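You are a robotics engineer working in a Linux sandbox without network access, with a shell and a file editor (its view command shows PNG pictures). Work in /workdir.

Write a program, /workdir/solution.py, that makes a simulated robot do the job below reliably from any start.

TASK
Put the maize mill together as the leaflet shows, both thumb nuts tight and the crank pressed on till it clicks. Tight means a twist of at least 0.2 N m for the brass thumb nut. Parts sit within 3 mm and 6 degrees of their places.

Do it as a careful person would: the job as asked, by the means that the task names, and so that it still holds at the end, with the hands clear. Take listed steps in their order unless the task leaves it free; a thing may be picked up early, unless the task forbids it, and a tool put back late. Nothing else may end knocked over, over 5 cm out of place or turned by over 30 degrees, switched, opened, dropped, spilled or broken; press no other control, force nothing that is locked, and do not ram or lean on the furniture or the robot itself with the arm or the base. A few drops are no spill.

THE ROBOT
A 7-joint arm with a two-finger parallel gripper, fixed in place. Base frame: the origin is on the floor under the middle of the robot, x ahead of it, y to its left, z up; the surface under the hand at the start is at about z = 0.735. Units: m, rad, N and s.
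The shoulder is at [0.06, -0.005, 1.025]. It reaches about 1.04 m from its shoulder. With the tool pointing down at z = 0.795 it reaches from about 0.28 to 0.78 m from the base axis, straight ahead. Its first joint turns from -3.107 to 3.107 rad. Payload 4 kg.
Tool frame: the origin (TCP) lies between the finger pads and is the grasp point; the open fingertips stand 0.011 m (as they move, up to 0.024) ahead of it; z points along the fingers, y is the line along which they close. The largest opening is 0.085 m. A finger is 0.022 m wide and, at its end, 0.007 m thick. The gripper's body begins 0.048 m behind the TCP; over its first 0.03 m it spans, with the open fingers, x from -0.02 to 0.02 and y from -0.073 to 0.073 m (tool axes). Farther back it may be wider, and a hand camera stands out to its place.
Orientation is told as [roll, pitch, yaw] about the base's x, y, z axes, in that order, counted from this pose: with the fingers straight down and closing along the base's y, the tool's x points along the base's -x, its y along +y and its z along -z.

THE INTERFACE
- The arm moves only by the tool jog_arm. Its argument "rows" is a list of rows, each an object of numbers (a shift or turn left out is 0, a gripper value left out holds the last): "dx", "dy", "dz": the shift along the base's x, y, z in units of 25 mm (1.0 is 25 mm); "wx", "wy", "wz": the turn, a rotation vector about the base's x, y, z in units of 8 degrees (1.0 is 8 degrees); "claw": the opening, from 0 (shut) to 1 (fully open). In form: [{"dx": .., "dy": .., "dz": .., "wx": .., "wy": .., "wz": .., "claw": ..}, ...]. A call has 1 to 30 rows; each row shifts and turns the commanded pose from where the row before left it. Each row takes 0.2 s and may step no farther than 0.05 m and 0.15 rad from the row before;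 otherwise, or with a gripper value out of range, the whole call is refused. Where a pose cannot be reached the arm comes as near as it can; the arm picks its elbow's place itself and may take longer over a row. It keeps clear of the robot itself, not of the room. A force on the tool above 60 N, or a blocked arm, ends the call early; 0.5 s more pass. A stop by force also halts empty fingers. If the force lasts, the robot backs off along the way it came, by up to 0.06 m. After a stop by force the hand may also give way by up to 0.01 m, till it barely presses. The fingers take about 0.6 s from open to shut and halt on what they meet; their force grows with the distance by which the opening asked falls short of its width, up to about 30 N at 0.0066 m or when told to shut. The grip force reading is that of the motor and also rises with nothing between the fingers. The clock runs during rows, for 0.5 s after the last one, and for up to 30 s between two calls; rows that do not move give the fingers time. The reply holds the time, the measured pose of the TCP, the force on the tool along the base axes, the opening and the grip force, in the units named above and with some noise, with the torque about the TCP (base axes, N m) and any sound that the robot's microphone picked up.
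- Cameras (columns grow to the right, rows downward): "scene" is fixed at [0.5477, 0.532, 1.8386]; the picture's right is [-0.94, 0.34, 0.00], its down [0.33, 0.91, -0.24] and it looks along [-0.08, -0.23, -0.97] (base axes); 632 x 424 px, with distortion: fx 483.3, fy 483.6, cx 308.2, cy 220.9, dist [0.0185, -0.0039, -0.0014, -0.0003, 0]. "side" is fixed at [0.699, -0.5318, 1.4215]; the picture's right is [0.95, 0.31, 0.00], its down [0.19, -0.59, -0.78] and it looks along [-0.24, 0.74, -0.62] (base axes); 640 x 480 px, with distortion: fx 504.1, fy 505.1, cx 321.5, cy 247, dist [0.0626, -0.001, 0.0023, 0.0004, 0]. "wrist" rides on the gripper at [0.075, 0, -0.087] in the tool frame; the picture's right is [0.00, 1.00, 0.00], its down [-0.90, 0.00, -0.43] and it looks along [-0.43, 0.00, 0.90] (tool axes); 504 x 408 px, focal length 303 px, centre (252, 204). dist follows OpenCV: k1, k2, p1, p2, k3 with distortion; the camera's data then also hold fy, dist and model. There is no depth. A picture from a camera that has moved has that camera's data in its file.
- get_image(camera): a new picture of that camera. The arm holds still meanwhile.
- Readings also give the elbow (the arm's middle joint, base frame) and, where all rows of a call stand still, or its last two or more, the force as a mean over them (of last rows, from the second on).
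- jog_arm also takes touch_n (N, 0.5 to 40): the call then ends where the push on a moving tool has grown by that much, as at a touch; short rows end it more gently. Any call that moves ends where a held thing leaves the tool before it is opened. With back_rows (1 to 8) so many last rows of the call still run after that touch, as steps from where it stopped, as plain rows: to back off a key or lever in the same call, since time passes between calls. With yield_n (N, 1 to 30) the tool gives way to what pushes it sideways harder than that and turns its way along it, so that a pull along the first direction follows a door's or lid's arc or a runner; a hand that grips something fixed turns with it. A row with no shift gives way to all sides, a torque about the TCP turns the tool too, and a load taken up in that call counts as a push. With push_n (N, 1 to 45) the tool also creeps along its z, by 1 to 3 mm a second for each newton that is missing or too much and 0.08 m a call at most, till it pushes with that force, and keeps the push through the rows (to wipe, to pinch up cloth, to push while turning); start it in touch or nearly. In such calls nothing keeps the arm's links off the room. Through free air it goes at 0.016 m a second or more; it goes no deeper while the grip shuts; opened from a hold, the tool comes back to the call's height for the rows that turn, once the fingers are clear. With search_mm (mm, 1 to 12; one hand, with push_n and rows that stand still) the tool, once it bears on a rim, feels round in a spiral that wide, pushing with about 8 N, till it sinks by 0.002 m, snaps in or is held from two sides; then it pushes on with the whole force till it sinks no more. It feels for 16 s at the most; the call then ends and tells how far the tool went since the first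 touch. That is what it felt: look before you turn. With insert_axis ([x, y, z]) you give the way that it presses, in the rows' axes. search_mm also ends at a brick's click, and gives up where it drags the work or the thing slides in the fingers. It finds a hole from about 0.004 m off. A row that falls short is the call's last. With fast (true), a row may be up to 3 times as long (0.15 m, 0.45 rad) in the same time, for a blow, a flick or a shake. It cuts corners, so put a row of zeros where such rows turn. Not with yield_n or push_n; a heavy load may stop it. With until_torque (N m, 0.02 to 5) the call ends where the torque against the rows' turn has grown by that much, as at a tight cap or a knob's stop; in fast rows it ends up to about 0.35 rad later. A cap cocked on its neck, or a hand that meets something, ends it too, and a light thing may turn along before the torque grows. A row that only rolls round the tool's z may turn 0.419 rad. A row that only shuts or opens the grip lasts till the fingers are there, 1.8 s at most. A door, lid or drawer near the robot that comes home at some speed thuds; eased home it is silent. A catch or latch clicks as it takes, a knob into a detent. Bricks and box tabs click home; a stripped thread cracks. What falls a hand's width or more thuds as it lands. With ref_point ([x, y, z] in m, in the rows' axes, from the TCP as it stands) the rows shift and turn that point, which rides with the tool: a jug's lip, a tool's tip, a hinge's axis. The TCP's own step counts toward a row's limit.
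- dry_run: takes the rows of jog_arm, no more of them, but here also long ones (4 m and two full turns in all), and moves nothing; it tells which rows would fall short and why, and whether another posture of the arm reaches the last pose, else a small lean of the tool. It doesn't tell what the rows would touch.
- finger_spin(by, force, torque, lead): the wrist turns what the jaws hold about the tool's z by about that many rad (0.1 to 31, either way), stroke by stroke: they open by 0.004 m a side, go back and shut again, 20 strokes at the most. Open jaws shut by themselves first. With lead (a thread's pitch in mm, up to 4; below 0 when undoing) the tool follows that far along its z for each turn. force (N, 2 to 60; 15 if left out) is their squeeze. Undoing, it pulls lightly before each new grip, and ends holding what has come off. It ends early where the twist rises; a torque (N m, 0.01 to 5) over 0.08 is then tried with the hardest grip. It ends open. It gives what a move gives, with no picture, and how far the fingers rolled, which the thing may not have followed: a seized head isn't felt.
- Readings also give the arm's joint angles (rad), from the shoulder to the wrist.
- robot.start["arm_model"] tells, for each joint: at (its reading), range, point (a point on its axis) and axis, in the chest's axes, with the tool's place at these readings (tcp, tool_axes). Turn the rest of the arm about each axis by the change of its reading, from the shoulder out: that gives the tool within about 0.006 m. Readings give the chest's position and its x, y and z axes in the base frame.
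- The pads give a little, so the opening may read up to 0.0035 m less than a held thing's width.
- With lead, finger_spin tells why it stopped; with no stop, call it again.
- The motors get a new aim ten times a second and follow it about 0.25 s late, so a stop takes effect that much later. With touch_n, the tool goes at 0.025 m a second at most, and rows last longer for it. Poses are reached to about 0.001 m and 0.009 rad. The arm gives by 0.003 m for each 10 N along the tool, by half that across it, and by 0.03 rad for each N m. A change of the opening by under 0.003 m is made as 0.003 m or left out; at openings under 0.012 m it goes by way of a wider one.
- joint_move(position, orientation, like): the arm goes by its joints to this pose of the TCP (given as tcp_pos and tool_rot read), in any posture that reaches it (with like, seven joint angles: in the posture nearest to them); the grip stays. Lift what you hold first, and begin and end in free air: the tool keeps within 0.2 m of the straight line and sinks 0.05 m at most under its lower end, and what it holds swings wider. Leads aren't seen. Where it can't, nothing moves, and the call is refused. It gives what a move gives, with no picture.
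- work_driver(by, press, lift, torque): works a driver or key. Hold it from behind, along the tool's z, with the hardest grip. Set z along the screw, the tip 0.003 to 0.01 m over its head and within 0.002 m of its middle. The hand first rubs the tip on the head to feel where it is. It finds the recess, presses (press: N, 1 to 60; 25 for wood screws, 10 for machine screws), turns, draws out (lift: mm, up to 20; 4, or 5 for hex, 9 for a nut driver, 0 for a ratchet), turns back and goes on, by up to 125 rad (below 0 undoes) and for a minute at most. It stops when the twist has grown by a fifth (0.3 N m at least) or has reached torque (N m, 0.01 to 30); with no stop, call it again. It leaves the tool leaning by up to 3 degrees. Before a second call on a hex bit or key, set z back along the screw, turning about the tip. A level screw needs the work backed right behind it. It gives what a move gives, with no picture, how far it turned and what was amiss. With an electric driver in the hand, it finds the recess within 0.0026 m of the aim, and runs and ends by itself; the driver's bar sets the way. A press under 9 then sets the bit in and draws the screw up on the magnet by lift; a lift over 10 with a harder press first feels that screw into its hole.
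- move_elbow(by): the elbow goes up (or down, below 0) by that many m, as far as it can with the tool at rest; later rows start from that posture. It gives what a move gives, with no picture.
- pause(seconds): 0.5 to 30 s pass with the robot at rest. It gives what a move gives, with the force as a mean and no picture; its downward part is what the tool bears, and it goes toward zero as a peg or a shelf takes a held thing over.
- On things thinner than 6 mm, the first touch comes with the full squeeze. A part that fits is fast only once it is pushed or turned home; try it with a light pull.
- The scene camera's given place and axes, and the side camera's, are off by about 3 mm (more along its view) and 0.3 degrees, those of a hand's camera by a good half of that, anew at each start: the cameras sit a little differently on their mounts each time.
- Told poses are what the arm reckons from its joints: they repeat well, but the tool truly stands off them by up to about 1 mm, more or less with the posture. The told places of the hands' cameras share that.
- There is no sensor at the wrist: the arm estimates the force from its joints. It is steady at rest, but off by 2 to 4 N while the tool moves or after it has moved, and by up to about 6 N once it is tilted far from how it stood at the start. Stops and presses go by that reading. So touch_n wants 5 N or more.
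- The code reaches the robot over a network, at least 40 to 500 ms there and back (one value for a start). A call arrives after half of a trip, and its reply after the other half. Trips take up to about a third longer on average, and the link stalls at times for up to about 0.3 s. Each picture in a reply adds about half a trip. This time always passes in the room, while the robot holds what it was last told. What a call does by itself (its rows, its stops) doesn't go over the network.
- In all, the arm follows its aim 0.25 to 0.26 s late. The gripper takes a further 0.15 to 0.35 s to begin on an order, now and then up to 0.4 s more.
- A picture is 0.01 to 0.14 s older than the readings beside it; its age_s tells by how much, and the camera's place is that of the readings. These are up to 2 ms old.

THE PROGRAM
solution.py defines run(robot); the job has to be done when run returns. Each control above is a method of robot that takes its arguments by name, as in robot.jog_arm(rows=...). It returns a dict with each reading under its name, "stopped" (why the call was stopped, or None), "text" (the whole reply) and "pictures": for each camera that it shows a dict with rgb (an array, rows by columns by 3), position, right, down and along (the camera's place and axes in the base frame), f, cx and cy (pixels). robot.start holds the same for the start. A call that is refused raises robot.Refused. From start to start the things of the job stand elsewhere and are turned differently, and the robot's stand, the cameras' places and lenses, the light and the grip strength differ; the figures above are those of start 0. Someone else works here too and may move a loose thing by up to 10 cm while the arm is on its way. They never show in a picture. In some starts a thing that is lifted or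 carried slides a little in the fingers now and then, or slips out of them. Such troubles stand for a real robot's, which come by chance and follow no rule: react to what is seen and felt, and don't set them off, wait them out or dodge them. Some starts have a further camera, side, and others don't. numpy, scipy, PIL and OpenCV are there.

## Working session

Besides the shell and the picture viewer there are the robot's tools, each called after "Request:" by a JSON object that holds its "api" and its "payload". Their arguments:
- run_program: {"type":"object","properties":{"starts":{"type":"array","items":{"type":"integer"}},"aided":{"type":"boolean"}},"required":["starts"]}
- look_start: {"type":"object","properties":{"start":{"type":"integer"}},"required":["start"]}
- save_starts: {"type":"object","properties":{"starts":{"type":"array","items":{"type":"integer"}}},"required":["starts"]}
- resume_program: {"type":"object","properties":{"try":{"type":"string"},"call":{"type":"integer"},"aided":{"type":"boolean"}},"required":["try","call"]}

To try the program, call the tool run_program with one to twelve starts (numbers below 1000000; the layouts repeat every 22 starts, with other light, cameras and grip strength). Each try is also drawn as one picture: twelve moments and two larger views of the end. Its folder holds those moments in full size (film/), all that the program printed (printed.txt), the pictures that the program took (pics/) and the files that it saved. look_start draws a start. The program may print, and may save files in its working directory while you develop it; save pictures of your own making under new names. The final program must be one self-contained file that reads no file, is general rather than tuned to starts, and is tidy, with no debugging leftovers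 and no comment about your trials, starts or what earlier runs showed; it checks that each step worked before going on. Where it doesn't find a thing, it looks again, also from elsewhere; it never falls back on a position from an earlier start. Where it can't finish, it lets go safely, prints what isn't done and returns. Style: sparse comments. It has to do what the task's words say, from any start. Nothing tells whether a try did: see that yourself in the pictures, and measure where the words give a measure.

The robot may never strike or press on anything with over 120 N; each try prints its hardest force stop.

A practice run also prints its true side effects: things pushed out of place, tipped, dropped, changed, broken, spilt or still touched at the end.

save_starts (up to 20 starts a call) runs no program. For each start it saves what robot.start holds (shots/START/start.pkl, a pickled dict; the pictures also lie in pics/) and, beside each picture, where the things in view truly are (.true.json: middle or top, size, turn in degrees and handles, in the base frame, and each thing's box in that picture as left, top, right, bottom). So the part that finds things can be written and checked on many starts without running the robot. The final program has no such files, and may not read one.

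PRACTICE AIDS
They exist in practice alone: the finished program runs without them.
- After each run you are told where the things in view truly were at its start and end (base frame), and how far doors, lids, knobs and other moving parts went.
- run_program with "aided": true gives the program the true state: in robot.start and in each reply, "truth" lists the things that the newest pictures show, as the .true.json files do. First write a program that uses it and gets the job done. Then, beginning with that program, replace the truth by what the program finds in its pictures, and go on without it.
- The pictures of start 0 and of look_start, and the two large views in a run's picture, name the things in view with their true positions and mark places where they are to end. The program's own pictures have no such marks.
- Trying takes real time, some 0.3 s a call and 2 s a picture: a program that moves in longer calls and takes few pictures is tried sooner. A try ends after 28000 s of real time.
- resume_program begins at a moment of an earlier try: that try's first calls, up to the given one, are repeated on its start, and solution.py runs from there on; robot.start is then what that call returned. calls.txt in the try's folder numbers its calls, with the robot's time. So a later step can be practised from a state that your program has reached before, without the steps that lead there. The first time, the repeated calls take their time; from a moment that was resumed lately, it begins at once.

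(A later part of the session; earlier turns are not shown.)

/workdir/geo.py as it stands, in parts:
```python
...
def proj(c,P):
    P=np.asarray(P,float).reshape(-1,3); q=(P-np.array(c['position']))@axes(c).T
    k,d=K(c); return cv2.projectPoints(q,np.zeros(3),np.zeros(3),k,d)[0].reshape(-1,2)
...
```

View /workdir/v/a.png

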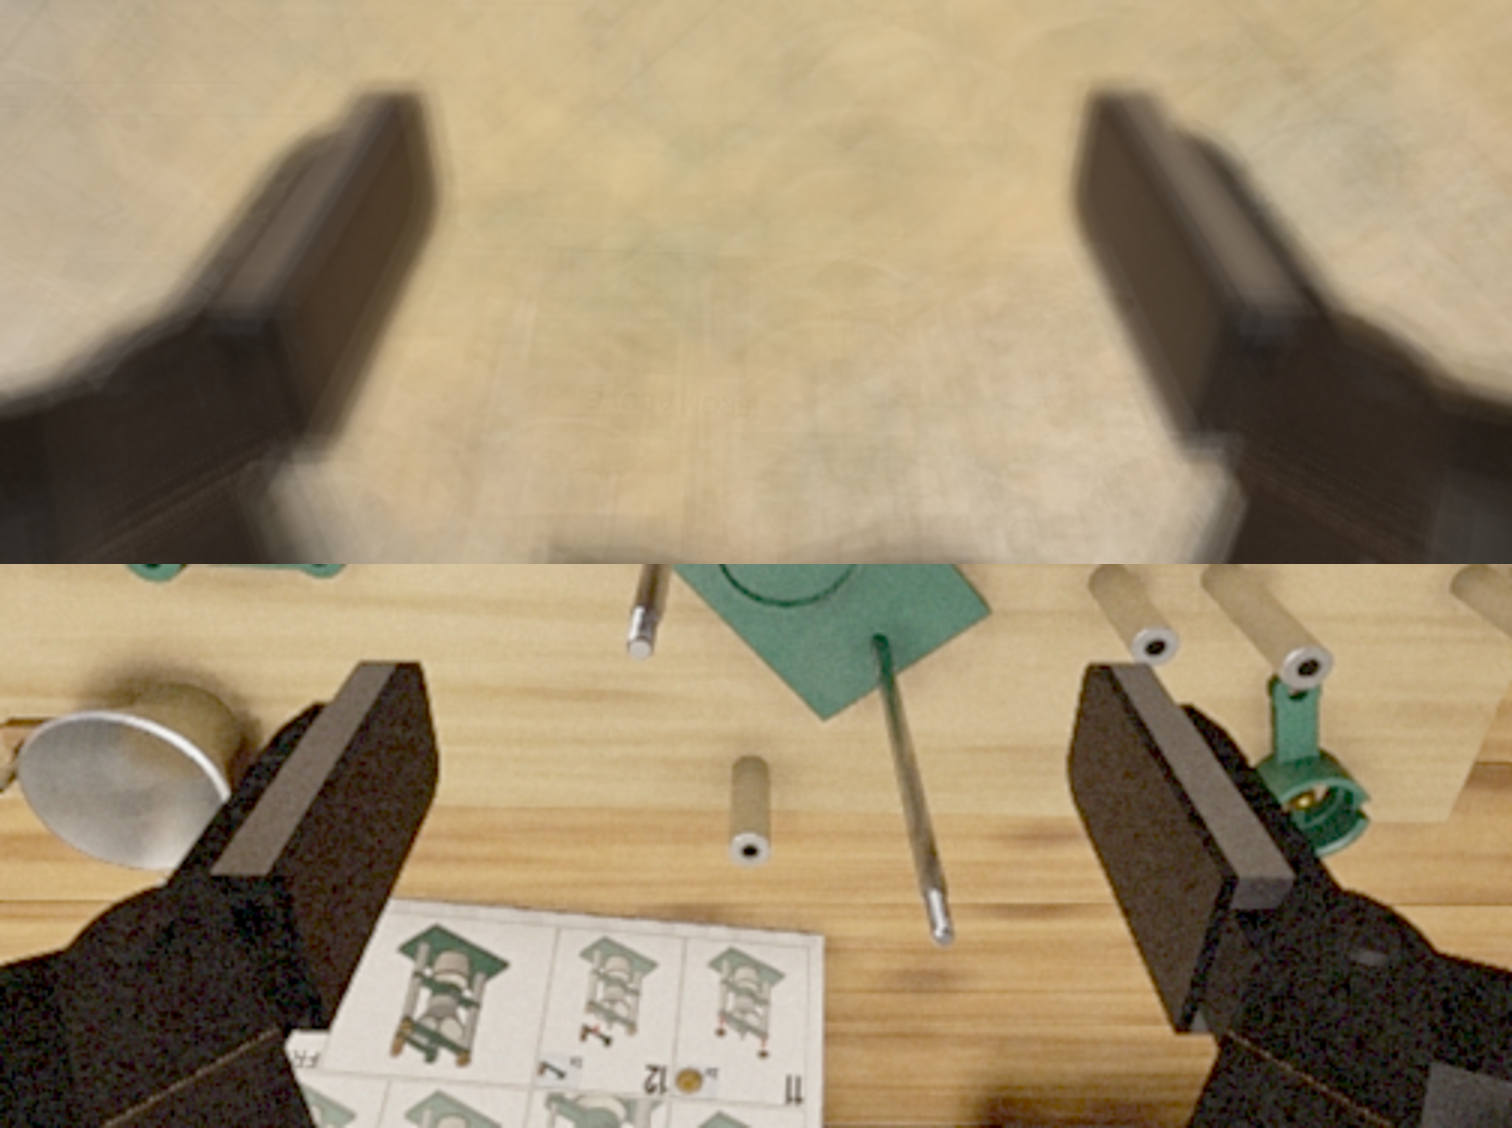

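```bash
mkdir -p /workdir/src; cd /workdir; cat > src/10_geom.py <<'E'
"""Puts the maize mill together.

Parts are found by fitting their shapes to the edges in the wrist camera's pictures. Each
one gets a grip that is clear and in reach both where it lies and where it goes, is measured
again in the fingers, set in place under a force guard and checked by eye.
"""
import itertools

import cv2
import numpy as np
from scipy import ndimage
from scipy.spatial.transform import Rotation

MM = 0.001
DEG = np.pi / 180
X, Y, Z = np.eye(3)
DOWN = np.diag([-1.0, 1.0, -1.0])


class Trouble(Exception):
    """A step did not work; it may be tried again."""


# ---------------------------------------------------------------- poses

def norm(v):
    return float(np.linalg.norm(v))


def unit(v):
    return v / (np.linalg.norm(v, axis=-1, keepdims=True) + 1e-12)


def wrap(a, period=2 * np.pi):
    return (a + period / 2) % period - period / 2


def turn(v):
    return cv2.Rodrigues(np.asarray(v, float))[0]


def turn_of(R):
    return Rotation.from_matrix(R).as_rotvec()


def swing(a, b):
    """The least turn that takes direction a to direction b."""
    c = np.cross(a, b)
    return turn(unit(c) * np.arctan2(norm(c), a @ b))


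def heading(v):
    return float(np.arctan2(v[1], v[0]))


def level(a):
    return np.array([np.cos(a), np.sin(a), 0.0])


def pose(p=(0, 0, 0), R=None):
    T = np.eye(4)
    T[:3, 3] = p
    if R is not None:
        T[:3, :3] = R
    return T


def inv(T):
    return pose(-T[:3, :3].T @ T[:3, 3], T[:3, :3].T)


def put(T, P):
    return np.asarray(P) @ T[:3, :3].T + T[:3, 3]


def shifted(T, d):
    return pose(T[:3, 3] + d, T[:3, :3])


def turned(T, R, about):
    return pose(about + R @ (T[:3, 3] - about), R @ T[:3, :3])


def tilt(T):
    return float(np.arccos(np.clip(T[2, 2], -1, 1)))


def steps(a, b, step):
    n = max(int(abs(b - a) / step), 1)
    return a + (b - a) * (np.arange(n) + 0.5) / n


# ---------------------------------------------------------------- shapes (given in mm)

class Lathe:
    """A closed (radius, height) profile turned about an upright axis at x."""

    def __init__(self, profile, x=0.0):
        self.a = np.array(profile, float) * MM
        self.b = np.roll(self.a, -1, axis=0)
        self.at = X * x * MM

    def inside(self, P):
        r, z = np.hypot(P[:, :1] - self.at[0], P[:, 1:2]), P[:, 2:]
        (r0, z0), (r1, z1) = self.a.T, self.b.T
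        crossed = ((z0 > z) != (z1 > z)) & (r < r0 + (z - z0) * (r1 - r0) / (z1 - z0 + 1e-12))
        return crossed.sum(1) % 2 == 1

    def ring(self, r, z, step, least):
        a = steps(0, 2 * np.pi, min(step / max(r, 1e-6), 2 * np.pi / least))
        c, s = np.cos(a), np.sin(a)
        return np.c_[r * c, r * s, z + 0 * a] + self.at, np.c_[-s, c, 0 * a]

    def edges(self, step):
        return [self.ring(r, z, step, 20) for r, z in self.a if r > 0]

    def flanks(self, step):
        """Rows of (x, radius, height, slope) along the outer sides."""
        return [(self.at[0], r0 + (z - z0) * (r1 - r0) / (z1 - z0), z, (r1 - r0) / (z1 - z0))
                for (r0, z0), (r1, z1) in zip(self.a, self.b) if z1 - z0 > 2.5 * MM
                for z in steps(z0, z1, step)]

    def skin(self, step):
        return np.vstack([self.ring(*(a + (b - a) * t), step, 8)[0] for a, b in zip(self.a, self.b)
                          if a[0] + b[0] > 0
                          for t in np.linspace(0, 1, int(norm(b - a) / step) + 2)[:-1]])

    def hits(self, P, D):
        """Distances along rays at which they cross the surface (nan where they don't)."""
        P = P - self.at
        (r0, z0), (r1, z1) = self.a.T, self.b.T
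        pz, dz = P[:, 2:], D[:, 2:]
        pp, pd, dd = ((U[:, :2] * V[:, :2]).sum(1)[:, None] for U, V in ((P, P), (P, D), (D, D)))
        flat = np.abs(z1 - z0) < 1e-7
        k = (r1 - r0) / np.where(flat, 1, z1 - z0)
        m, n = r0 + k * (pz - z0), k * dz
        a, b = dd - n * n, pd - m * n
        with np.errstate(all='ignore'):
            root = np.sqrt(b * b - a * (pp - m * m))
            out = []
            for t in ((-b - root) / a, (-b + root) / a):
                z = pz + t * dz
                out.append(np.where(~flat & ((z - z0) * (z - z1) <= 0), t, np.nan))
            t = (z0[flat] - pz) / dz
            r = np.sqrt(pp + 2 * pd * t + dd * t * t)
            out.append(np.where((r - r0[flat]) * (r - r1[flat]) <= 0, t, np.nan))
        return np.hstack(out)


class Block:
    def __init__(self, x0, x1, y0, y1, z0, z1):
        self.lo = np.minimum([x0, y0, z0], [x1, y1, z1]) * MM
        self.hi = np.maximum([x0, y0, z0], [x1, y1, z1]) * MM

    def inside(self, P):
        return ((P > self.lo) & (P < self.hi)).all(1)

    def edges(self, step):
        out = []
        for i in range(3):
            s = steps(self.lo[i], self.hi[i], step)
            j, k = (i + 1) % 3, (i + 2) % 3
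            for u, v in itertools.product((self.lo[j], self.hi[j]), (self.lo[k], self.hi[k])):
                P = np.empty((len(s), 3))
                P[:, i], P[:, j], P[:, k] = s, u, v
                out.append((P, np.tile(np.eye(3)[i], (len(s), 1))))
        return out

    def flanks(self, step):
        return []

    def skin(self, step):
        axes = [np.linspace(a, b, int((b - a) / step) + 2) for a, b in zip(self.lo, self.hi)]
        P = np.stack(np.meshgrid(*axes), -1).reshape(-1, 3)
        return P[(np.isclose(P, self.lo) | np.isclose(P, self.hi)).any(1)]

    def hits(self, P, D):
        a, b = (self.lo - P) / (D + 1e-12), (self.hi - P) / (D + 1e-12)
        t = np.c_[np.minimum(a, b).max(1), np.maximum(a, b).min(1)]
        return np.where((t[:, 0] < t[:, 1])[:, None], t, np.nan)


def tube(inner, outer, z0, z1, x=0.0):
    return Lathe([(inner, z0), (outer, z0), (outer, z1), (inner, z1)], x)


class Shape:
    """Solids less cuts, with points along its edges and over its skin."""

    def __init__(self, solids, cuts=(), step=2.0):
        self.solids, self.cuts = solids, cuts
        P, T = (np.vstack(v) for v in zip(*[e for s in [*solids, *cuts] for e in s.edges(step * MM)]))
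        u = unit(np.cross(T, [0.21, 0.33, 0.92]))
        v = np.cross(T, u)
        filled = np.mean([self.inside(P + 0.4 * MM * (np.cos(a) * u + np.sin(a) * v))
                          for a in steps(0, 2 * np.pi, 0.26)], axis=0)
        sharp = (np.abs(filled - 0.5) > 0.1) & (filled > 0) & (filled < 1)
        self.edge, self.along = P[sharp], T[sharp]
        self.flank = np.array([f for s in solids for f in s.flanks(step * MM)]).reshape(-1, 4)
        self.skin = np.vstack([s.skin(4 * MM) for s in solids])
        self.middle = (self.skin.min(0) + self.skin.max(0)) / 2
        self.radius = np.linalg.norm(self.skin - self.middle, axis=1).max()

    def inside(self, P):
        within = np.any([s.inside(P) for s in self.solids], axis=0)
        for cut in self.cuts:
            within &= ~cut.inside(P)
        return within

    def hides(self, P, eye, slack=0.0):
        """Which of the points this shape hides from the eye."""
        D = unit(eye - P)
        off = self.middle - P
        along = (off * D).sum(1)
        near = ((off * off).sum(1) - along ** 2 < self.radius ** 2) & (along > -self.radius)
        hidden = np.zeros(len(P), bool)
        if near.any():
            P, D = P[near], D[near]
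            t = np.hstack([s.hits(P, D) for s in self.solids])
            hit = (t > slack) & (t < np.linalg.norm(eye - P, axis=1)[:, None])
            for cut in self.cuts:
                i, j = np.nonzero(hit)
                hit[i, j] = ~cut.inside(P[i] + D[i] * t[i, j, None])
            hidden[near] = hit.any(1)
        return hidden

    def outline(self, eye):
        """The edge and flank points seen from the eye, with their directions."""
        P, T = [self.edge], [self.along]
        x, r, z, k = self.flank.T
        cos = (r + k * (eye[2] - z)) / (np.hypot(eye[0] - x, eye[1]) + 1e-9)
        x, r, z, k, cos = (v[np.abs(cos) < 0.98] for v in (x, r, z, k, cos))
        for side in (-1, 1):
            a = np.arctan2(eye[1], eye[0] - x) + side * np.arccos(cos)
            P.append(np.c_[x + r * np.cos(a), r * np.sin(a), z])
            T.append(unit(np.c_[k * np.cos(a), k * np.sin(a), 1 + 0 * a]))
        P, T = np.vstack(P), np.vstack(T)
        seen = ~self.hides(P, eye, 0.6 * MM) & (np.abs((unit(eye - P) * T).sum(1)) < 0.95)
        return P[seen], T[seen]
E
cat > src/30_view.py <<'E'


# ---------------------------------------------------------------- pictures and fits

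def sample(image, uv, how=cv2.INTER_LINEAR):
    uv = np.asarray(uv, np.float32)
    flat = uv.reshape(-1, 2)
    padded = np.zeros((-(-len(flat) // 256) * 256 or 256, 2), np.float32)
    padded[:len(flat)] = flat
    out = cv2.remap(image, padded.reshape(-1, 256, 2), None, how)
    return out.reshape(len(padded), -1)[:len(flat)].reshape(uv.shape[:-1] + image.shape[2:])


def edge_field(image, blur):
    """Per pixel: edge contrast times the unit vector of twice the edge's normal angle."""
    smooth = cv2.GaussianBlur(image, (0, 0), blur)
    gx, gy = (cv2.Scharr(smooth, cv2.CV_32F, *d, scale=1 / 32) for d in ((1, 0), (0, 1)))
    xx, yy, xy = ((a * b).mean(2) for a, b in ((gx, gx), (gy, gy), (gx, gy)))
    light = cv2.GaussianBlur(image.mean(2), (0, 0), 5) + 25
    return np.dstack([xx - yy, 2 * xy]) / (np.sqrt(xx + yy + 1e-3) * light)[..., None]


class View:
    """A picture with its camera's pose; for the wrist camera also the tool's pose and opening."""
    FAINT = 0.03

    def __init__(self, picture, camera=None, tool=None, gap=None):
        self.rgb = np.asarray(picture['rgb'])
        told = np.array([picture[k] for k in ('right', 'down', 'along')], float).T
        self.camera = pose(picture['position'], told) if camera is None else camera
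        self.tool, self.gap = tool, gap
        self.f = np.array([picture['f'], picture.get('fy', picture['f'])], float)
        self.centre = np.array([picture['cx'], picture['cy']], float) - 0.5
        self.dist = np.array(picture.get('dist', np.zeros(5)), float)
        self.size = np.array(self.rgb.shape[1::-1])
        self.field = edge_field(self.rgb.astype(np.float32), 0.7)
        self.soft = {}

    @property
    def eye(self):
        return self.camera[:3, 3]

    def project(self, P):
        Q = (np.asarray(P) - self.eye) @ self.camera[:3, :3]
        xy = Q[..., :2] / np.maximum(Q[..., 2:], 1e-3)
        if self.dist.any():
            k1, k2, p1, p2, _ = self.dist
            x, y = np.clip(xy[..., 0], -2, 2), np.clip(xy[..., 1], -2, 2)
            rr = x * x + y * y
            k = 1 + rr * (k1 + k2 * rr)
            xy = np.stack([x * k + 2 * p1 * x * y + p2 * (rr + 2 * x * x),
                           y * k + 2 * p2 * x * y + p1 * (rr + 2 * y * y)], -1)
        return xy * self.f + self.centre

    def within(self, uv, margin=3):
        return ((uv > margin) & (uv < self.size - 1 - margin)).all(-1)

    def blurred(self, blur):
        if blur not in self.soft:
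            size = np.linalg.norm(self.field, axis=2, keepdims=True)
            self.soft[blur] = cv2.GaussianBlur(self.field * size / (size ** 2 + self.FAINT ** 2), (0, 0), blur)
        return self.soft[blur]

    def seen(self, shape, T, others=(), hand=True):
        """The shape's outline at pose T, less what the hand and other things hide."""
        P, D = shape.outline(put(inv(T), self.eye))
        W = put(T, P)
        keep = self.within(self.project(W))
        if hand and self.tool is not None:
            others = [*others, (finger_shape(round(self.gap / MM)), self.tool)]
        for other, U in others:
            back = inv(U)
            keep[keep] = ~other.hides(put(back, W[keep]), put(back, self.eye), 0.3 * MM)
        return P[keep], D[keep]

    def normals(self, W, D):
        uv = self.project(W)
        d = unit(self.project(W + 1e-4 * D) - uv)
        n = np.stack([-d[..., 1], d[..., 0]], -1)
        return uv, n, np.stack([n[..., 0] ** 2 - n[..., 1] ** 2, 2 * n[..., 0] * n[..., 1]], -1)

    def nearest_edges(self, W, D, reach):
        """For each outline point: its normal, the offset to the likeliest edge, that edge's weight."""
        uv, n, double = self.normals(W, D)
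        step = 0.5 if reach < 2 else 1.0
        d = step * np.arange(-int(2.5 * reach / step) - 1, int(2.5 * reach / step) + 2)
        s = (sample(self.field, uv[:, None] + d[:, None] * n[:, None], cv2.INTER_CUBIC) * double[:, None]).sum(2)
        s = np.maximum(s, 0)
        left, mid, right = s[:, :-2], s[:, 1:-1], s[:, 2:]
        at = d[1:-1] + step * 0.5 * (right - left) / np.maximum(2 * mid - left - right, 1e-9)
        weight = np.where((mid > left) & (mid >= right),
                          mid ** 2 / (mid ** 2 + self.FAINT ** 2) * np.exp(-0.5 * np.minimum((at / reach) ** 2, 50)), 0)
        best = np.arange(len(uv)), weight.argmax(1)
        return n, np.where(weight[best] > 0, at[best], 0), weight[best]


def pixel_slopes(view, W, n, about):
    """How far points move along their image normals per shift and per turn about a point."""
    R = view.camera[:3, :3]
    Q = (W - view.eye) @ R
    g = (np.c_[n, -(n * Q[:, :2]).sum(1) / Q[:, 2]] * view.f[0] / Q[:, 2:]) @ R.T
    return np.c_[g, np.cross(W - about, g)]


class Fit:
    def __init__(self, T, score, scores, count, spread):
        self.T, self.score, self.scores, self.count, self.spread = T, score, scores, count, spread


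def fit(shape, T0, views, loose, others=(), reaches=(3, 2, 1.3, 1), about=None, frame=None, start=None, hand=True):
    """Moves the shape till its outline lies on the pictures' edges.

    loose: how far it may stray from T0 along and about the axes of frame (mm and degrees),
    turning about its own point `about`.
    """
    about = shape.middle if about is None else about
    axes = np.kron(np.eye(2), np.eye(3) if frame is None else frame)
    prior = axes @ np.diag((np.array(loose) * np.repeat([MM, DEG], 3) + 1e-7) ** -2.0) @ axes.T
    T = T0 if start is None else start
    H = prior
    for k, reach in enumerate(reaches):
        if k % 2 == 0:
            outlines = [(v, *v.seen(shape, T, others, hand)) for v in views]
        for _ in range(3):
            centre = put(T, about)
            strayed = np.r_[centre - put(T0, about), turn_of(T[:3, :3] @ T0[:3, :3].T)]
            H, g, weights = prior.copy(), -prior @ strayed, []
            for view, P, D in outlines:
                if len(P) < 8:
                    weights.append(np.zeros(0))
                    continue
                W = put(T, P)
                n, offset, weight = view.nearest_edges(W, D @ T[:3, :3].T, reach)
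                J = pixel_slopes(view, W, n, centre)
                weights.append(weight)
                Jw = J.T * (weight / (2 * reach) ** 2)
                H += Jw @ J
                g += Jw @ offset
            move = np.linalg.solve(H, g)
            T = shifted(turned(T, turn(move[3:]), centre), move[:3])
    count = sum(len(w) for w in weights)
    return Fit(T, sum(w.sum() for w in weights) / (count + 10), [w.mean() if len(w) else np.nan for w in weights],
               count, np.linalg.inv(H))
E
cat > lib.py <<'E'
import glob,json,pickle,sys,time
from PIL import Image
for _f in sorted(glob.glob('/workdir/src/[0-7]*.py')): exec(compile(open(_f).read(),_f,'exec'))
np.set_printoptions(precision=4,suppress=True,linewidth=160)
def loadpic(path):
    p=json.load(open(path[:-4]+'.json')); p['rgb']=np.array(Image.open(path).convert('RGB')); return p
def overlay(view,items,box=None,scale=4,g=0.7,hand=True,size=None):
    pts=[]
    for sh,T in items:
        P,D=view.seen(sh,T,[i for i in items if i[1] is not T],hand); pts.append(view.project(put(T,P)))
    uv=np.vstack(pts)
    if box is None:
        if not len(uv): uv=np.array([[0,0],view.size])
        c=(uv.min(0)+uv.max(0))/2; h=(uv.max(0)-uv.min(0)).max()/2+10; box=(c[0]-h,c[1]-h,c[0]+h,c[1]+h)
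    if size: scale=size/(box[2]-box[0])
    M=np.array([[scale,0,-box[0]*scale],[0,scale,-box[1]*scale]])
    im=cv2.warpAffine((255*(view.rgb/255)**g).astype('uint8'),M,(int(round((box[2]-box[0])*scale)),int(round((box[3]-box[1])*scale))),flags=cv2.INTER_CUBIC)
    for u in uv: cv2.circle(im,tuple(np.int32((u-box[:2])*scale*16)),16,(255,0,255),-1,cv2.LINE_AA,4)
    return im
def sheet(ims,out,cols=4):
    w=max(i.shape[1] for i in ims);h=max(i.shape[0] for i in ims)
    W=np.zeros((h*((len(ims)+cols-1)//cols),w*cols,3),'uint8')
    for i,im in enumerate(ims): W[h*(i//cols):h*(i//cols)+im.shape[0],w*(i%cols):w*(i%cols)+im.shape[1]]=im
    Image.fromarray(W).save(out)
E
cat > t_fing.py <<'E'
from lib import *
a=np.radians(25.5)
MOUNT=pose([0.075,0,-0.087],np.array([[0,1,0],[-np.cos(a),0,-np.sin(a)],[-np.sin(a),0,np.cos(a)]]).T)
V=[View(loadpic(f'shots/{s}/pics/000_wrist.png'),MOUNT) for s in range(40)]
def mk(h=42.6,w=11,t=7.5,tip=11,ln=37.5):
    sh=Shape([Block(-w,w,s*h,s*(h+t),tip-ln,tip) for s in (-1,1)],step=1.0)
    e=sh.edge/MM
    k=((e[:,2]>tip-0.01)&((e[:,0]>w-.01)|(abs(e[:,1])<h+.01)))|((e[:,0]<-w+.01)&(abs(e[:,1])<h+.01))|((e[:,0]>w-.01)&(abs(e[:,1])>h+t-.01)&(e[:,2]>tip-5))
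    sh.edge,sh.along=sh.edge[k],sh.along[k]
    return sh
sh=mk()
F=[fit(sh,np.eye(4),[v],[2,2,2,.2,.2,.2],reaches=(6,4,3,2,1.3,1),about=MOUNT[:3,3]) for v in V]
print(np.array([np.r_[f.T[:3,3]/MM,f.score] for f in F]).round(2).T)
print(np.mean([f.T[:3,3]/MM for f in F],0),np.std([f.T[:3,3]/MM for f in F],0))
sheet([overlay(V[i],[(sh,F[i].T)],(40,235,470,400),3) for i in (0,3,5,7)],'v/a.png',1)
E
python3 t_fing.py
```

```text
[[ 2.52  1.07 -2.04 -0.47 -0.99  0.97 -1.66  2.94  0.12  1.64  0.25 -0.48 -1.22  0.46 -1.21  1.83  1.02 -0.38  1.33  0.81  1.88  0.85  2.62  1.83  0.97  0.66
  -2.   -0.3  -1.63  3.   -0.13  1.38  2.39  1.26  1.79  1.02  1.63  1.16  0.65  0.84]
 [-2.02  3.33  1.55 -0.37  0.62  0.22  0.96 -2.91 -0.47  1.34 -1.39 -0.24  2.13 -1.97 -0.47  0.1  -0.25 -0.15 -0.48  0.57 -0.56  0.95 -0.14  0.44  1.26 -0.34
   0.64 -1.52 -0.61  0.83  0.88 -2.09 -0.39  0.35 -0.75 -0.38 -0.62  0.95 -0.01  2.41]
 [-0.17  2.33  1.3  -0.74  1.68 -2.52 -0.55 -2.2   1.91  1.6  -2.16  0.69 -0.75  2.56  1.42 -0.11  2.31  0.2  -1.35 -1.33 -2.09 -2.35 -0.86 -1.74  0.59 -1.57
   2.92 -0.76 -2.41 -2.19 -0.1  -2.27 -3.67 -2.87 -0.85 -1.06 -2.11  1.58  0.42 -0.89]
 [ 0.73  0.72  0.7   0.72  0.7   0.72  0.66  0.74  0.72  0.7   0.67  0.72  0.7   0.7   0.72  0.77  0.75  0.75  0.75  0.72  0.67  0.7   0.72  0.71  0.73  0.71
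   0.74  0.72  0.71  0.7   0.68  0.72  0.61  0.74  0.71  0.68  0.71  0.74  0.74  0.73]]
[ 0.6599  0.0351 -0.4545] [1.3339 1.2334 1.7033]Traceback (most recent call last):
  File "/workdir/t_fing.py", line 15, in <module>
    sheet([overlay(V[i],[(sh,F[i].T)],(40,235,470,400),3) for i in (0,3,5,7)],'v/a.png',1)
           ~~~~~~~^^^^^^^^^^^^^^^^^^^^^^^^^^^^^^^^^^^^^^^
  File "/workdir/lib.py", line 17, in overlay
    im=cv2.warpAffine((255*(view.rgb/255)**g).astype('uint8'),M,(int(round((box[2]-box[0])*scale)),int(round((box[3]-box[1])*scale))),flags=cv2.INTER_CUBIC)
cv2.error: OpenCV(4.12.0) /io/opencv/modules/imgproc/src/imgwarp.cpp:2729: error: (-215:Assertion failed) (M0.type() == CV_32F || M0.type() == CV_64F) && M0.rows == 2 && M0.cols == 3 in function 'warpAffine'
```

View /workdir/v/a.png

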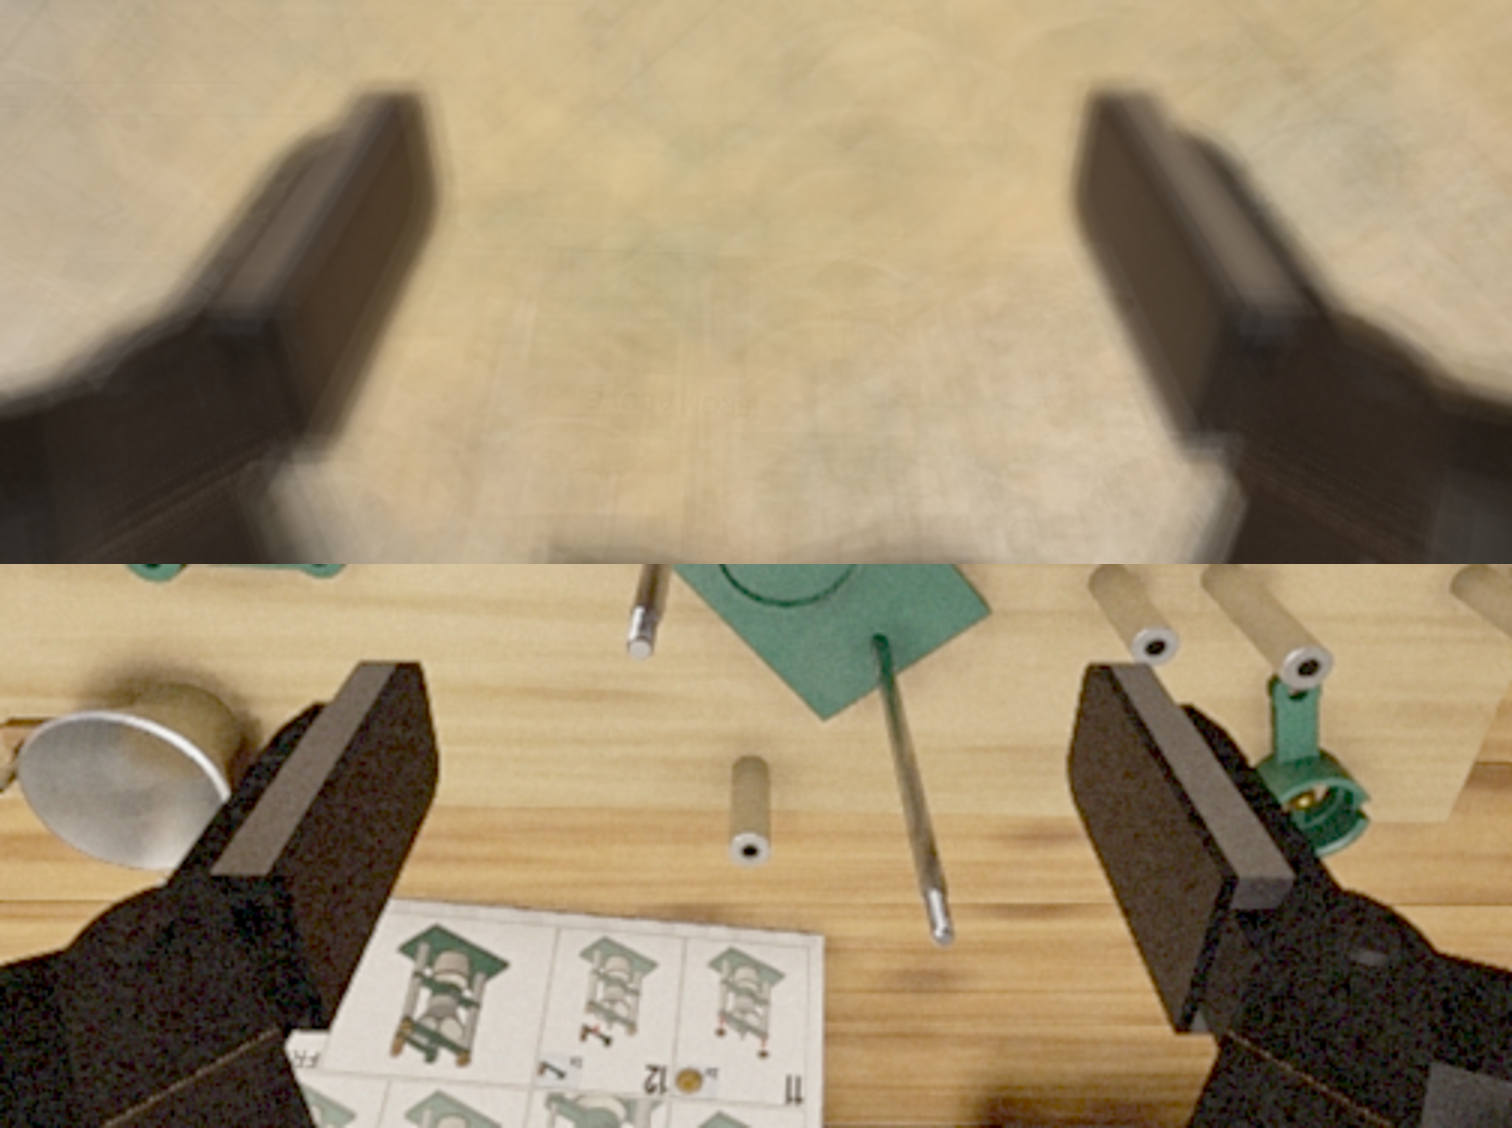

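```bash
cd /workdir; sed -i 's/M=np.array(\[\[scale,0,-box\[0\]\*scale\],\[0,scale,-box\[1\]\*scale\]\])/M=np.array([[scale,0,-box[0]*scale],[0,scale,-box[1]*scale]],float)/' lib.py; cat >> t_fing.py <<'E'
told=[]
for s in range(40):
    d=pickle.load(open(f'shots/{s}/start.pkl','rb')); c=d['pictures']['wrist']
    told.append((DOWN.T@(c['position']-np.array(d['tcp_pos']))-MOUNT[:3,3])/MM)
told=np.array(told); est=np.array([(put(inv(f.T),MOUNT[:3,3])-MOUNT[:3,3])/MM for f in F])
print(told.mean(0),told.std(0),est.mean(0),est.std(0),(est-told).mean(0),(est-told).std(0),[np.corrcoef(told[:,i],est[:,i])[0,1] for i in range(3)])
E
python3 t_fing.py | tail -2
```

```text
[ 0.6599  0.0351 -0.4545] [1.3339 1.2334 1.7033]
[ 0.34    0.0225 -0.3275] [0.6572 0.613  0.1466] [-0.6385 -0.0391  0.4716] [1.3168 1.1868 1.6862] [-0.9785 -0.0616  0.7991] [1.3698 1.3191 1.7269] [np.float64(0.16727997705272354), np.float64(0.0303791705962722), np.float64(-0.23740446588531186)]
```

View /workdir/v/a.png

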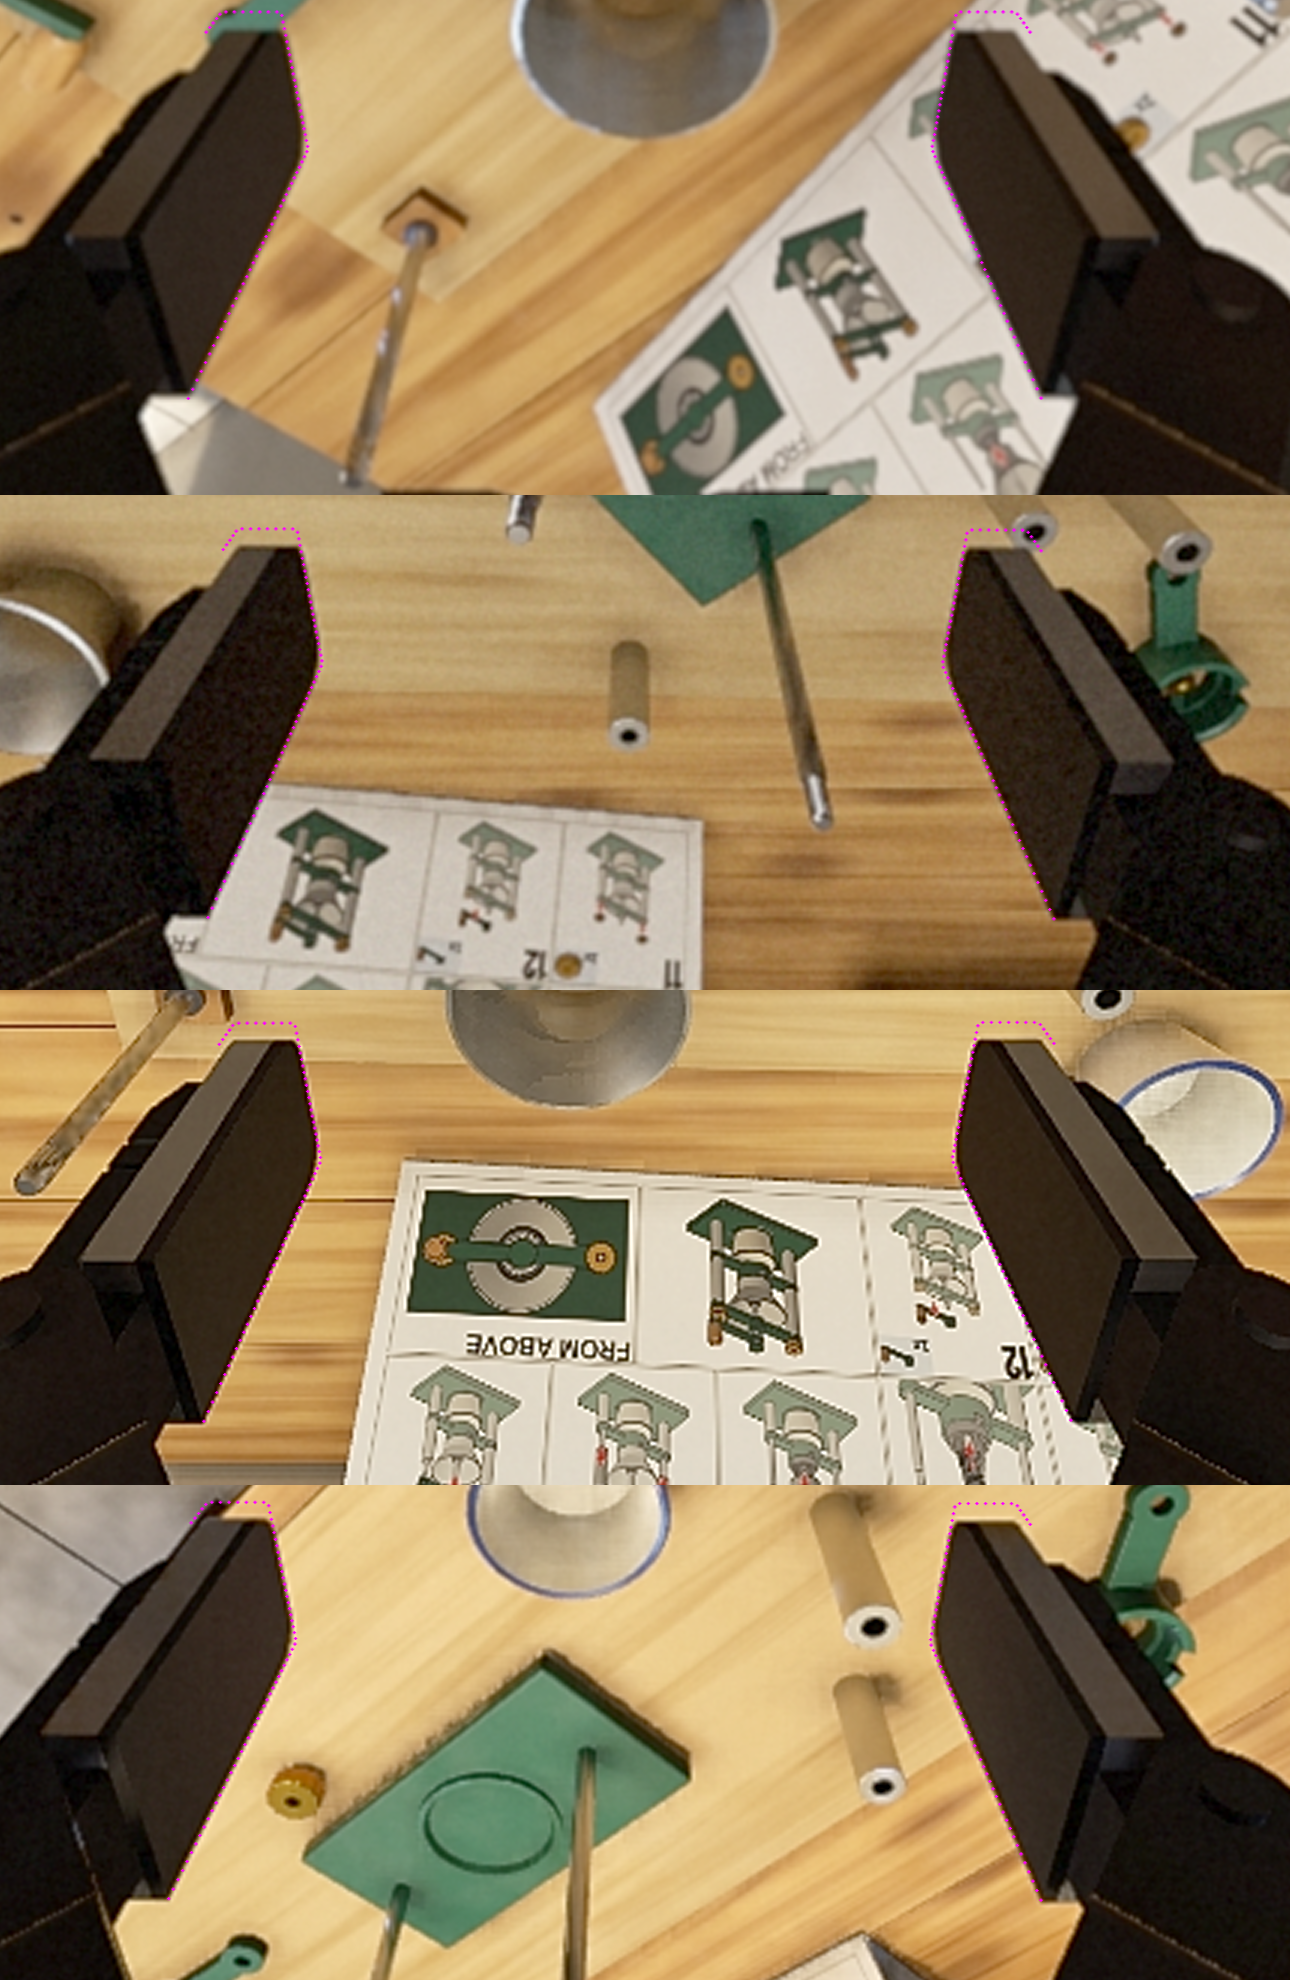

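```bash
cd /workdir; cat > t_fing.py <<'E'
from lib import *
from scipy.optimize import least_squares
a=np.radians(25.5)
MOUNT=pose([0.075,0,-0.087],np.array([[0,1,0],[-np.cos(a),0,-np.sin(a)],[-np.sin(a),0,np.cos(a)]]).T)
V=[View(loadpic(f'shots/{s}/pics/000_wrist.png'),MOUNT) for s in range(40)]
def lines(p):
    h,w,t,tip,ln,xf=p
    P=[];D=[]
    for s in (-1,1):
        for A,B,n in [((xf,h+1,tip),(xf,h+t-1,tip),8),((xf-1,h,tip),(-w+1,h,tip),14),((-w,h,tip-1),(-w,h,tip-ln+1),30),((xf,h+t,tip-1),(xf,h+t,tip-5),6),((-w,h+.8,tip-ln),(-w,h+3.5,tip-ln),5)]:
            A=np.array(A)*[1,s,1]*MM;B=np.array(B)*[1,s,1]*MM
            P.append(np.linspace(A,B,n));D.append(np.tile(unit(B-A),(n,1)))
    return np.vstack(P),np.vstack(D)
class L:
    def __init__(s,p): s.P,s.D=lines(p); s.middle=s.P.mean(0)
    def outline(s,eye): return s.P,s.D
p=np.array([42.6,10.5,7.5,9.5,36.5,10])
for it in range(4):
    sh=L(p)
    F=[fit(sh,np.eye(4),[v],[2,2,2,.15,.15,.15],reaches=(6,4,3,2,1.3,1),about=MOUNT[:3,3]) for v in V]
    obs=[]
    for v,f in zip(V,F):
        W=put(f.T,sh.P); n,o,w=v.nearest_edges(W,sh.D@f.T[:3,:3].T,2); obs.append((v.project(W)+n*o[:,None],n,w))
    def res(x):
        P,_=lines(x[:6]); r=[]
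        for i,(v,(uv,n,w)) in enumerate(zip(V,obs)):
            d=x[6+6*i:12+6*i]; T=shifted(turned(np.eye(4),turn(d[3:]*DEG),MOUNT[:3,3]),d[:3]*MM)
            r+=[((v.project(put(T,P))-uv)*n).sum(1)*np.sqrt(w)/1.0,d/[1.3,1.3,1.5,.15,.15,.15]]
        return np.concatenate(r)
    r=least_squares(res,np.r_[p,np.zeros(240)],loss='soft_l1',max_nfev=8); p=r.x[:6]
    print(p,np.mean([f.score for f in F]),r.x[6:].reshape(-1,6).mean(0),r.x[6:].reshape(-1,6).std(0), np.sqrt(np.mean(r.fun**2)))
print(np.sqrt(np.diag(F[0].spread))/np.repeat([MM,DEG],3))
sheet([overlay(V[i],[(sh,F[i].T)],(40,235,470,400),3) for i in (0,5)],'v/a.png',1)
E
python3 t_fing.py
```

```text
[42.2882  9.7906  7.9086  9.6869 36.7268  9.5669] 0.7747437117235083 [ 0.0071  0.0128  0.0048 -0.0081  0.0254 -0.0283] [0.7347 0.2673 0.832  0.2634 0.4485 0.338 ] 1.0635911501058124
[42.2657  9.6818  7.9347  9.6836 36.7347  9.6011] 0.8635061249934888 [ 0.0035  0.0038  0.0004  0.0128  0.0206 -0.0024] [0.6619 0.2599 0.7484 0.2711 0.4313 0.3359] 1.1041662346620957
[42.2522  9.6335  7.945   9.6861 36.717   9.6477] 0.8642974732891322 [ 0.0026  0.0075 -0.0001 -0.0011  0.0152 -0.0147] [0.5517 0.2478 0.6118 0.2705 0.4174 0.3425] 1.0109839096199646
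[42.2382  9.603   7.9438  9.6576 36.7044  9.6726] 0.8644614597481304 [ 0.0016  0.0074 -0.0009 -0.0012  0.0133 -0.0147] [0.551  0.2478 0.6116 0.2707 0.4173 0.3423] 1.0112344067990344
[0.259  0.3369 0.2763 0.1209 0.1452 0.1252]
```

```bash
cd /workdir; sed -i "s/r=least_squares(res,np.r_\[p,np.zeros(240)\],loss='soft_l1',max_nfev=8)/r=least_squares(res,np.r_[p,np.zeros(240)],method='lm')/; s/np.sqrt(w)\/1.0/np.sqrt(w)*(w>0.7)\/0.7/; s/range(4):/range(3):/; s/p=np.array(\[42.6,10.5,7.5,9.5,36.5,10\])/p=np.array([42.3,9.7,7.9,9.7,36.7,9.7])/" t_fing.py; cat >> t_fing.py <<'E'
print(r.x[6:].reshape(-1,6)[:8])
R=r.fun.reshape(40,-1); print(np.sqrt((R[:,:-6]**2).mean(1))*0.7); print(R[:,:-6].mean(0).round(2)*0.7)
E
time python3 t_fing.py
```

```text
[  7.3854 -60.2012   1.3897 -70.1025   6.4133  63.5686] 0.8632222207541499 [ 0.0002  0.0059  0.0001  0.0073  0.0327 -0.0088] [0.2326 0.2082 0.3015 0.0697 0.0635 0.0791] 0.39385101161050334
[  2.4985 -69.9967   0.4822 -81.2715   2.1766  71.1325] 0.814721725791177 [ 0.0001  0.0024  0.0001  0.0111 -0.0228 -0.0082] [0.0794 0.0728 0.103  0.0494 0.0234 0.0848] 0.2439064357474031
[  1.2428 -72.4471   0.2431 -84.1187   1.0789  73.0121] 0.760593534079689 [ 0.064   0.0012 -0.0329  0.0134 -0.0201 -0.008 ] [0.0396 0.0364 0.0511 0.0636 0.0318 0.0702] 0.232575919299574
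[0.0159 0.0208 0.0219 0.1332 0.1493 0.1349]
[[ 0.1174 -0.0549 -0.0224  0.0546 -0.0902  0.0635]
 [ 0.0754  0.0929  0.0475  0.0653 -0.0018 -0.1861]
 [-0.0152  0.0481  0.0204  0.0213 -0.0266  0.0339]
 [ 0.0301 -0.0071 -0.0431 -0.0385 -0.0159  0.1182]
 [ 0.0149  0.0215  0.0318  0.0888 -0.0373 -0.0044]
 [ 0.0757  0.007  -0.0927  0.0458 -0.0628 -0.037 ]
 [-0.0058  0.0265 -0.0351  0.0493  0.0309 -0.0798]
 [ 0.1324 -0.0859 -0.0853 -0.0716 -0.0516  0.0785]]
[0.233  0.1388 0.1383 0.1005 0.1333 0.0975 0.2231 0.1007 0.1087 0.0932 0.2946 0.182  0.3468 0.1283 0.1455 0.189  0.1289 0.0839 0.1033 0.3047 0.1089 0.1442
 0.1753 0.1329 0.1237 0.0916 0.0881 0.1117 0.1739 0.1093 0.1661 0.1377 0.199  0.1198 0.103  0.1203 0.2012 0.1347 0.1325 0.1276]
[-0.014 -0.07  -0.049  0.126 -0.049 -0.007 -0.049  0.042  0.532  0.154  0.028 -0.07  -0.042 -0.063 -0.042 -0.049 -0.028 -0.042 -0.049 -0.042 -0.077 -0.063
 -0.007 -0.007 -0.    -0.    -0.     0.     0.007  0.014  0.021  0.014  0.021  0.021  0.021  0.014  0.007  0.     0.    -0.007 -0.007 -0.007 -0.007 -0.
 -0.007 -0.014 -0.014 -0.014 -0.014 -0.007 -0.007 -0.    -0.021  0.049 -0.007  0.     0.     0.     0.    -0.     0.     0.     0.     0.042 -0.028  0.035
 -0.098  0.035  0.021  0.007 -0.049 -0.441 -0.063  0.035  0.063  0.056  0.035  0.007  0.042  0.056  0.021  0.07   0.056  0.07   0.035  0.007 -0.    -0.014
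 -0.014 -0.014 -0.007 -0.014 -0.021 -0.049 -0.056 -0.049 -0.007  0.021  0.028  0.035  0.028  0.021  0.014  0.014  0.014  0.     0.028  0.028  0.035  0.021
  0.014  0.007  0.     0.    -0.     0.084 -0.035  0.     0.     0.     0.     0.     0.     0.     0.     0.   ]
real	0m45.678s
user	0m45.817s
sys	0m0.251s
```

```bash
cd /workdir; sed -i "s/    h,w,t,tip,ln,xf=p/    h,w,t,tip,ln,xf=p; h=42.6/; s/return np.concatenate(r)/return np.concatenate(r+[[x[0]-42.6]])/; s/R=r.fun.reshape/R=r.fun[:-1].reshape/" t_fing.py; time python3 t_fing.py | head -14
```

```text
[42.6    10.3621  8.0168 10.4548 36.9827  9.0429] 0.8496474820639837 [ 0.0015  0.0336 -0.0006  0.0092  0.0386 -0.011 ] [1.3126 1.1257 1.7323 0.0695 0.0927 0.0976] 0.42245591516160147
[42.6    10.3699  8.0181 10.4618 37.0021  9.0356] 0.8644580282288384 [ 0.0014  0.031  -0.0006  0.0067  0.0425 -0.0101] [1.314  1.127  1.7331 0.0717 0.0911 0.0956] 0.4201280348952833
[42.6    10.37    8.0188 10.4637 37.0031  9.0339] 0.8646132259204702 [ 0.0014  0.0318 -0.0007  0.0068  0.0427 -0.0098] [1.3138 1.1248 1.7331 0.0719 0.0907 0.0957] 0.4200402192379783
[0.261  0.3396 0.2766 0.1205 0.1451 0.125 ]
[[ 1.8865 -1.8061  0.5902  0.0605 -0.0768  0.0829]
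 [ 0.3257  2.9377  2.6846 -0.0341  0.1021 -0.2366]
 [-2.7513  1.5527  1.6352 -0.0352  0.1012  0.0301]
 [-1.0693 -0.3745 -0.2165 -0.0865 -0.0194  0.0937]
 [-1.6487  0.6577  2.2569  0.1032  0.0127 -0.0778]
 [ 0.2575  0.2449 -2.3765  0.0423  0.1294 -0.0305]
 [-2.1494  0.6318  0.5501 -0.0459 -0.1539 -0.1595]
 [ 2.2425 -2.7155 -1.9471 -0.026   0.0929  0.1688]]
[0.3514 0.2287 0.325  0.2268 0.2526 0.2845 0.3813 0.2629 0.2364 0.2297 0.2997 0.2484 0.2727 0.2935 0.2098 0.2433 0.2849 0.2158 0.2349 0.2634 0.2868 0.3168
 0.2597 0.2303 0.2294 0.2809 0.2206 0.2588 0.2403 0.2644 0.2951 0.228  0.3552 0.3504 0.2354 0.2412 0.3018 0.248  0.3201 0.2609]
real	0m10.589s
user	0m10.914s
sys	0m0.144s
```

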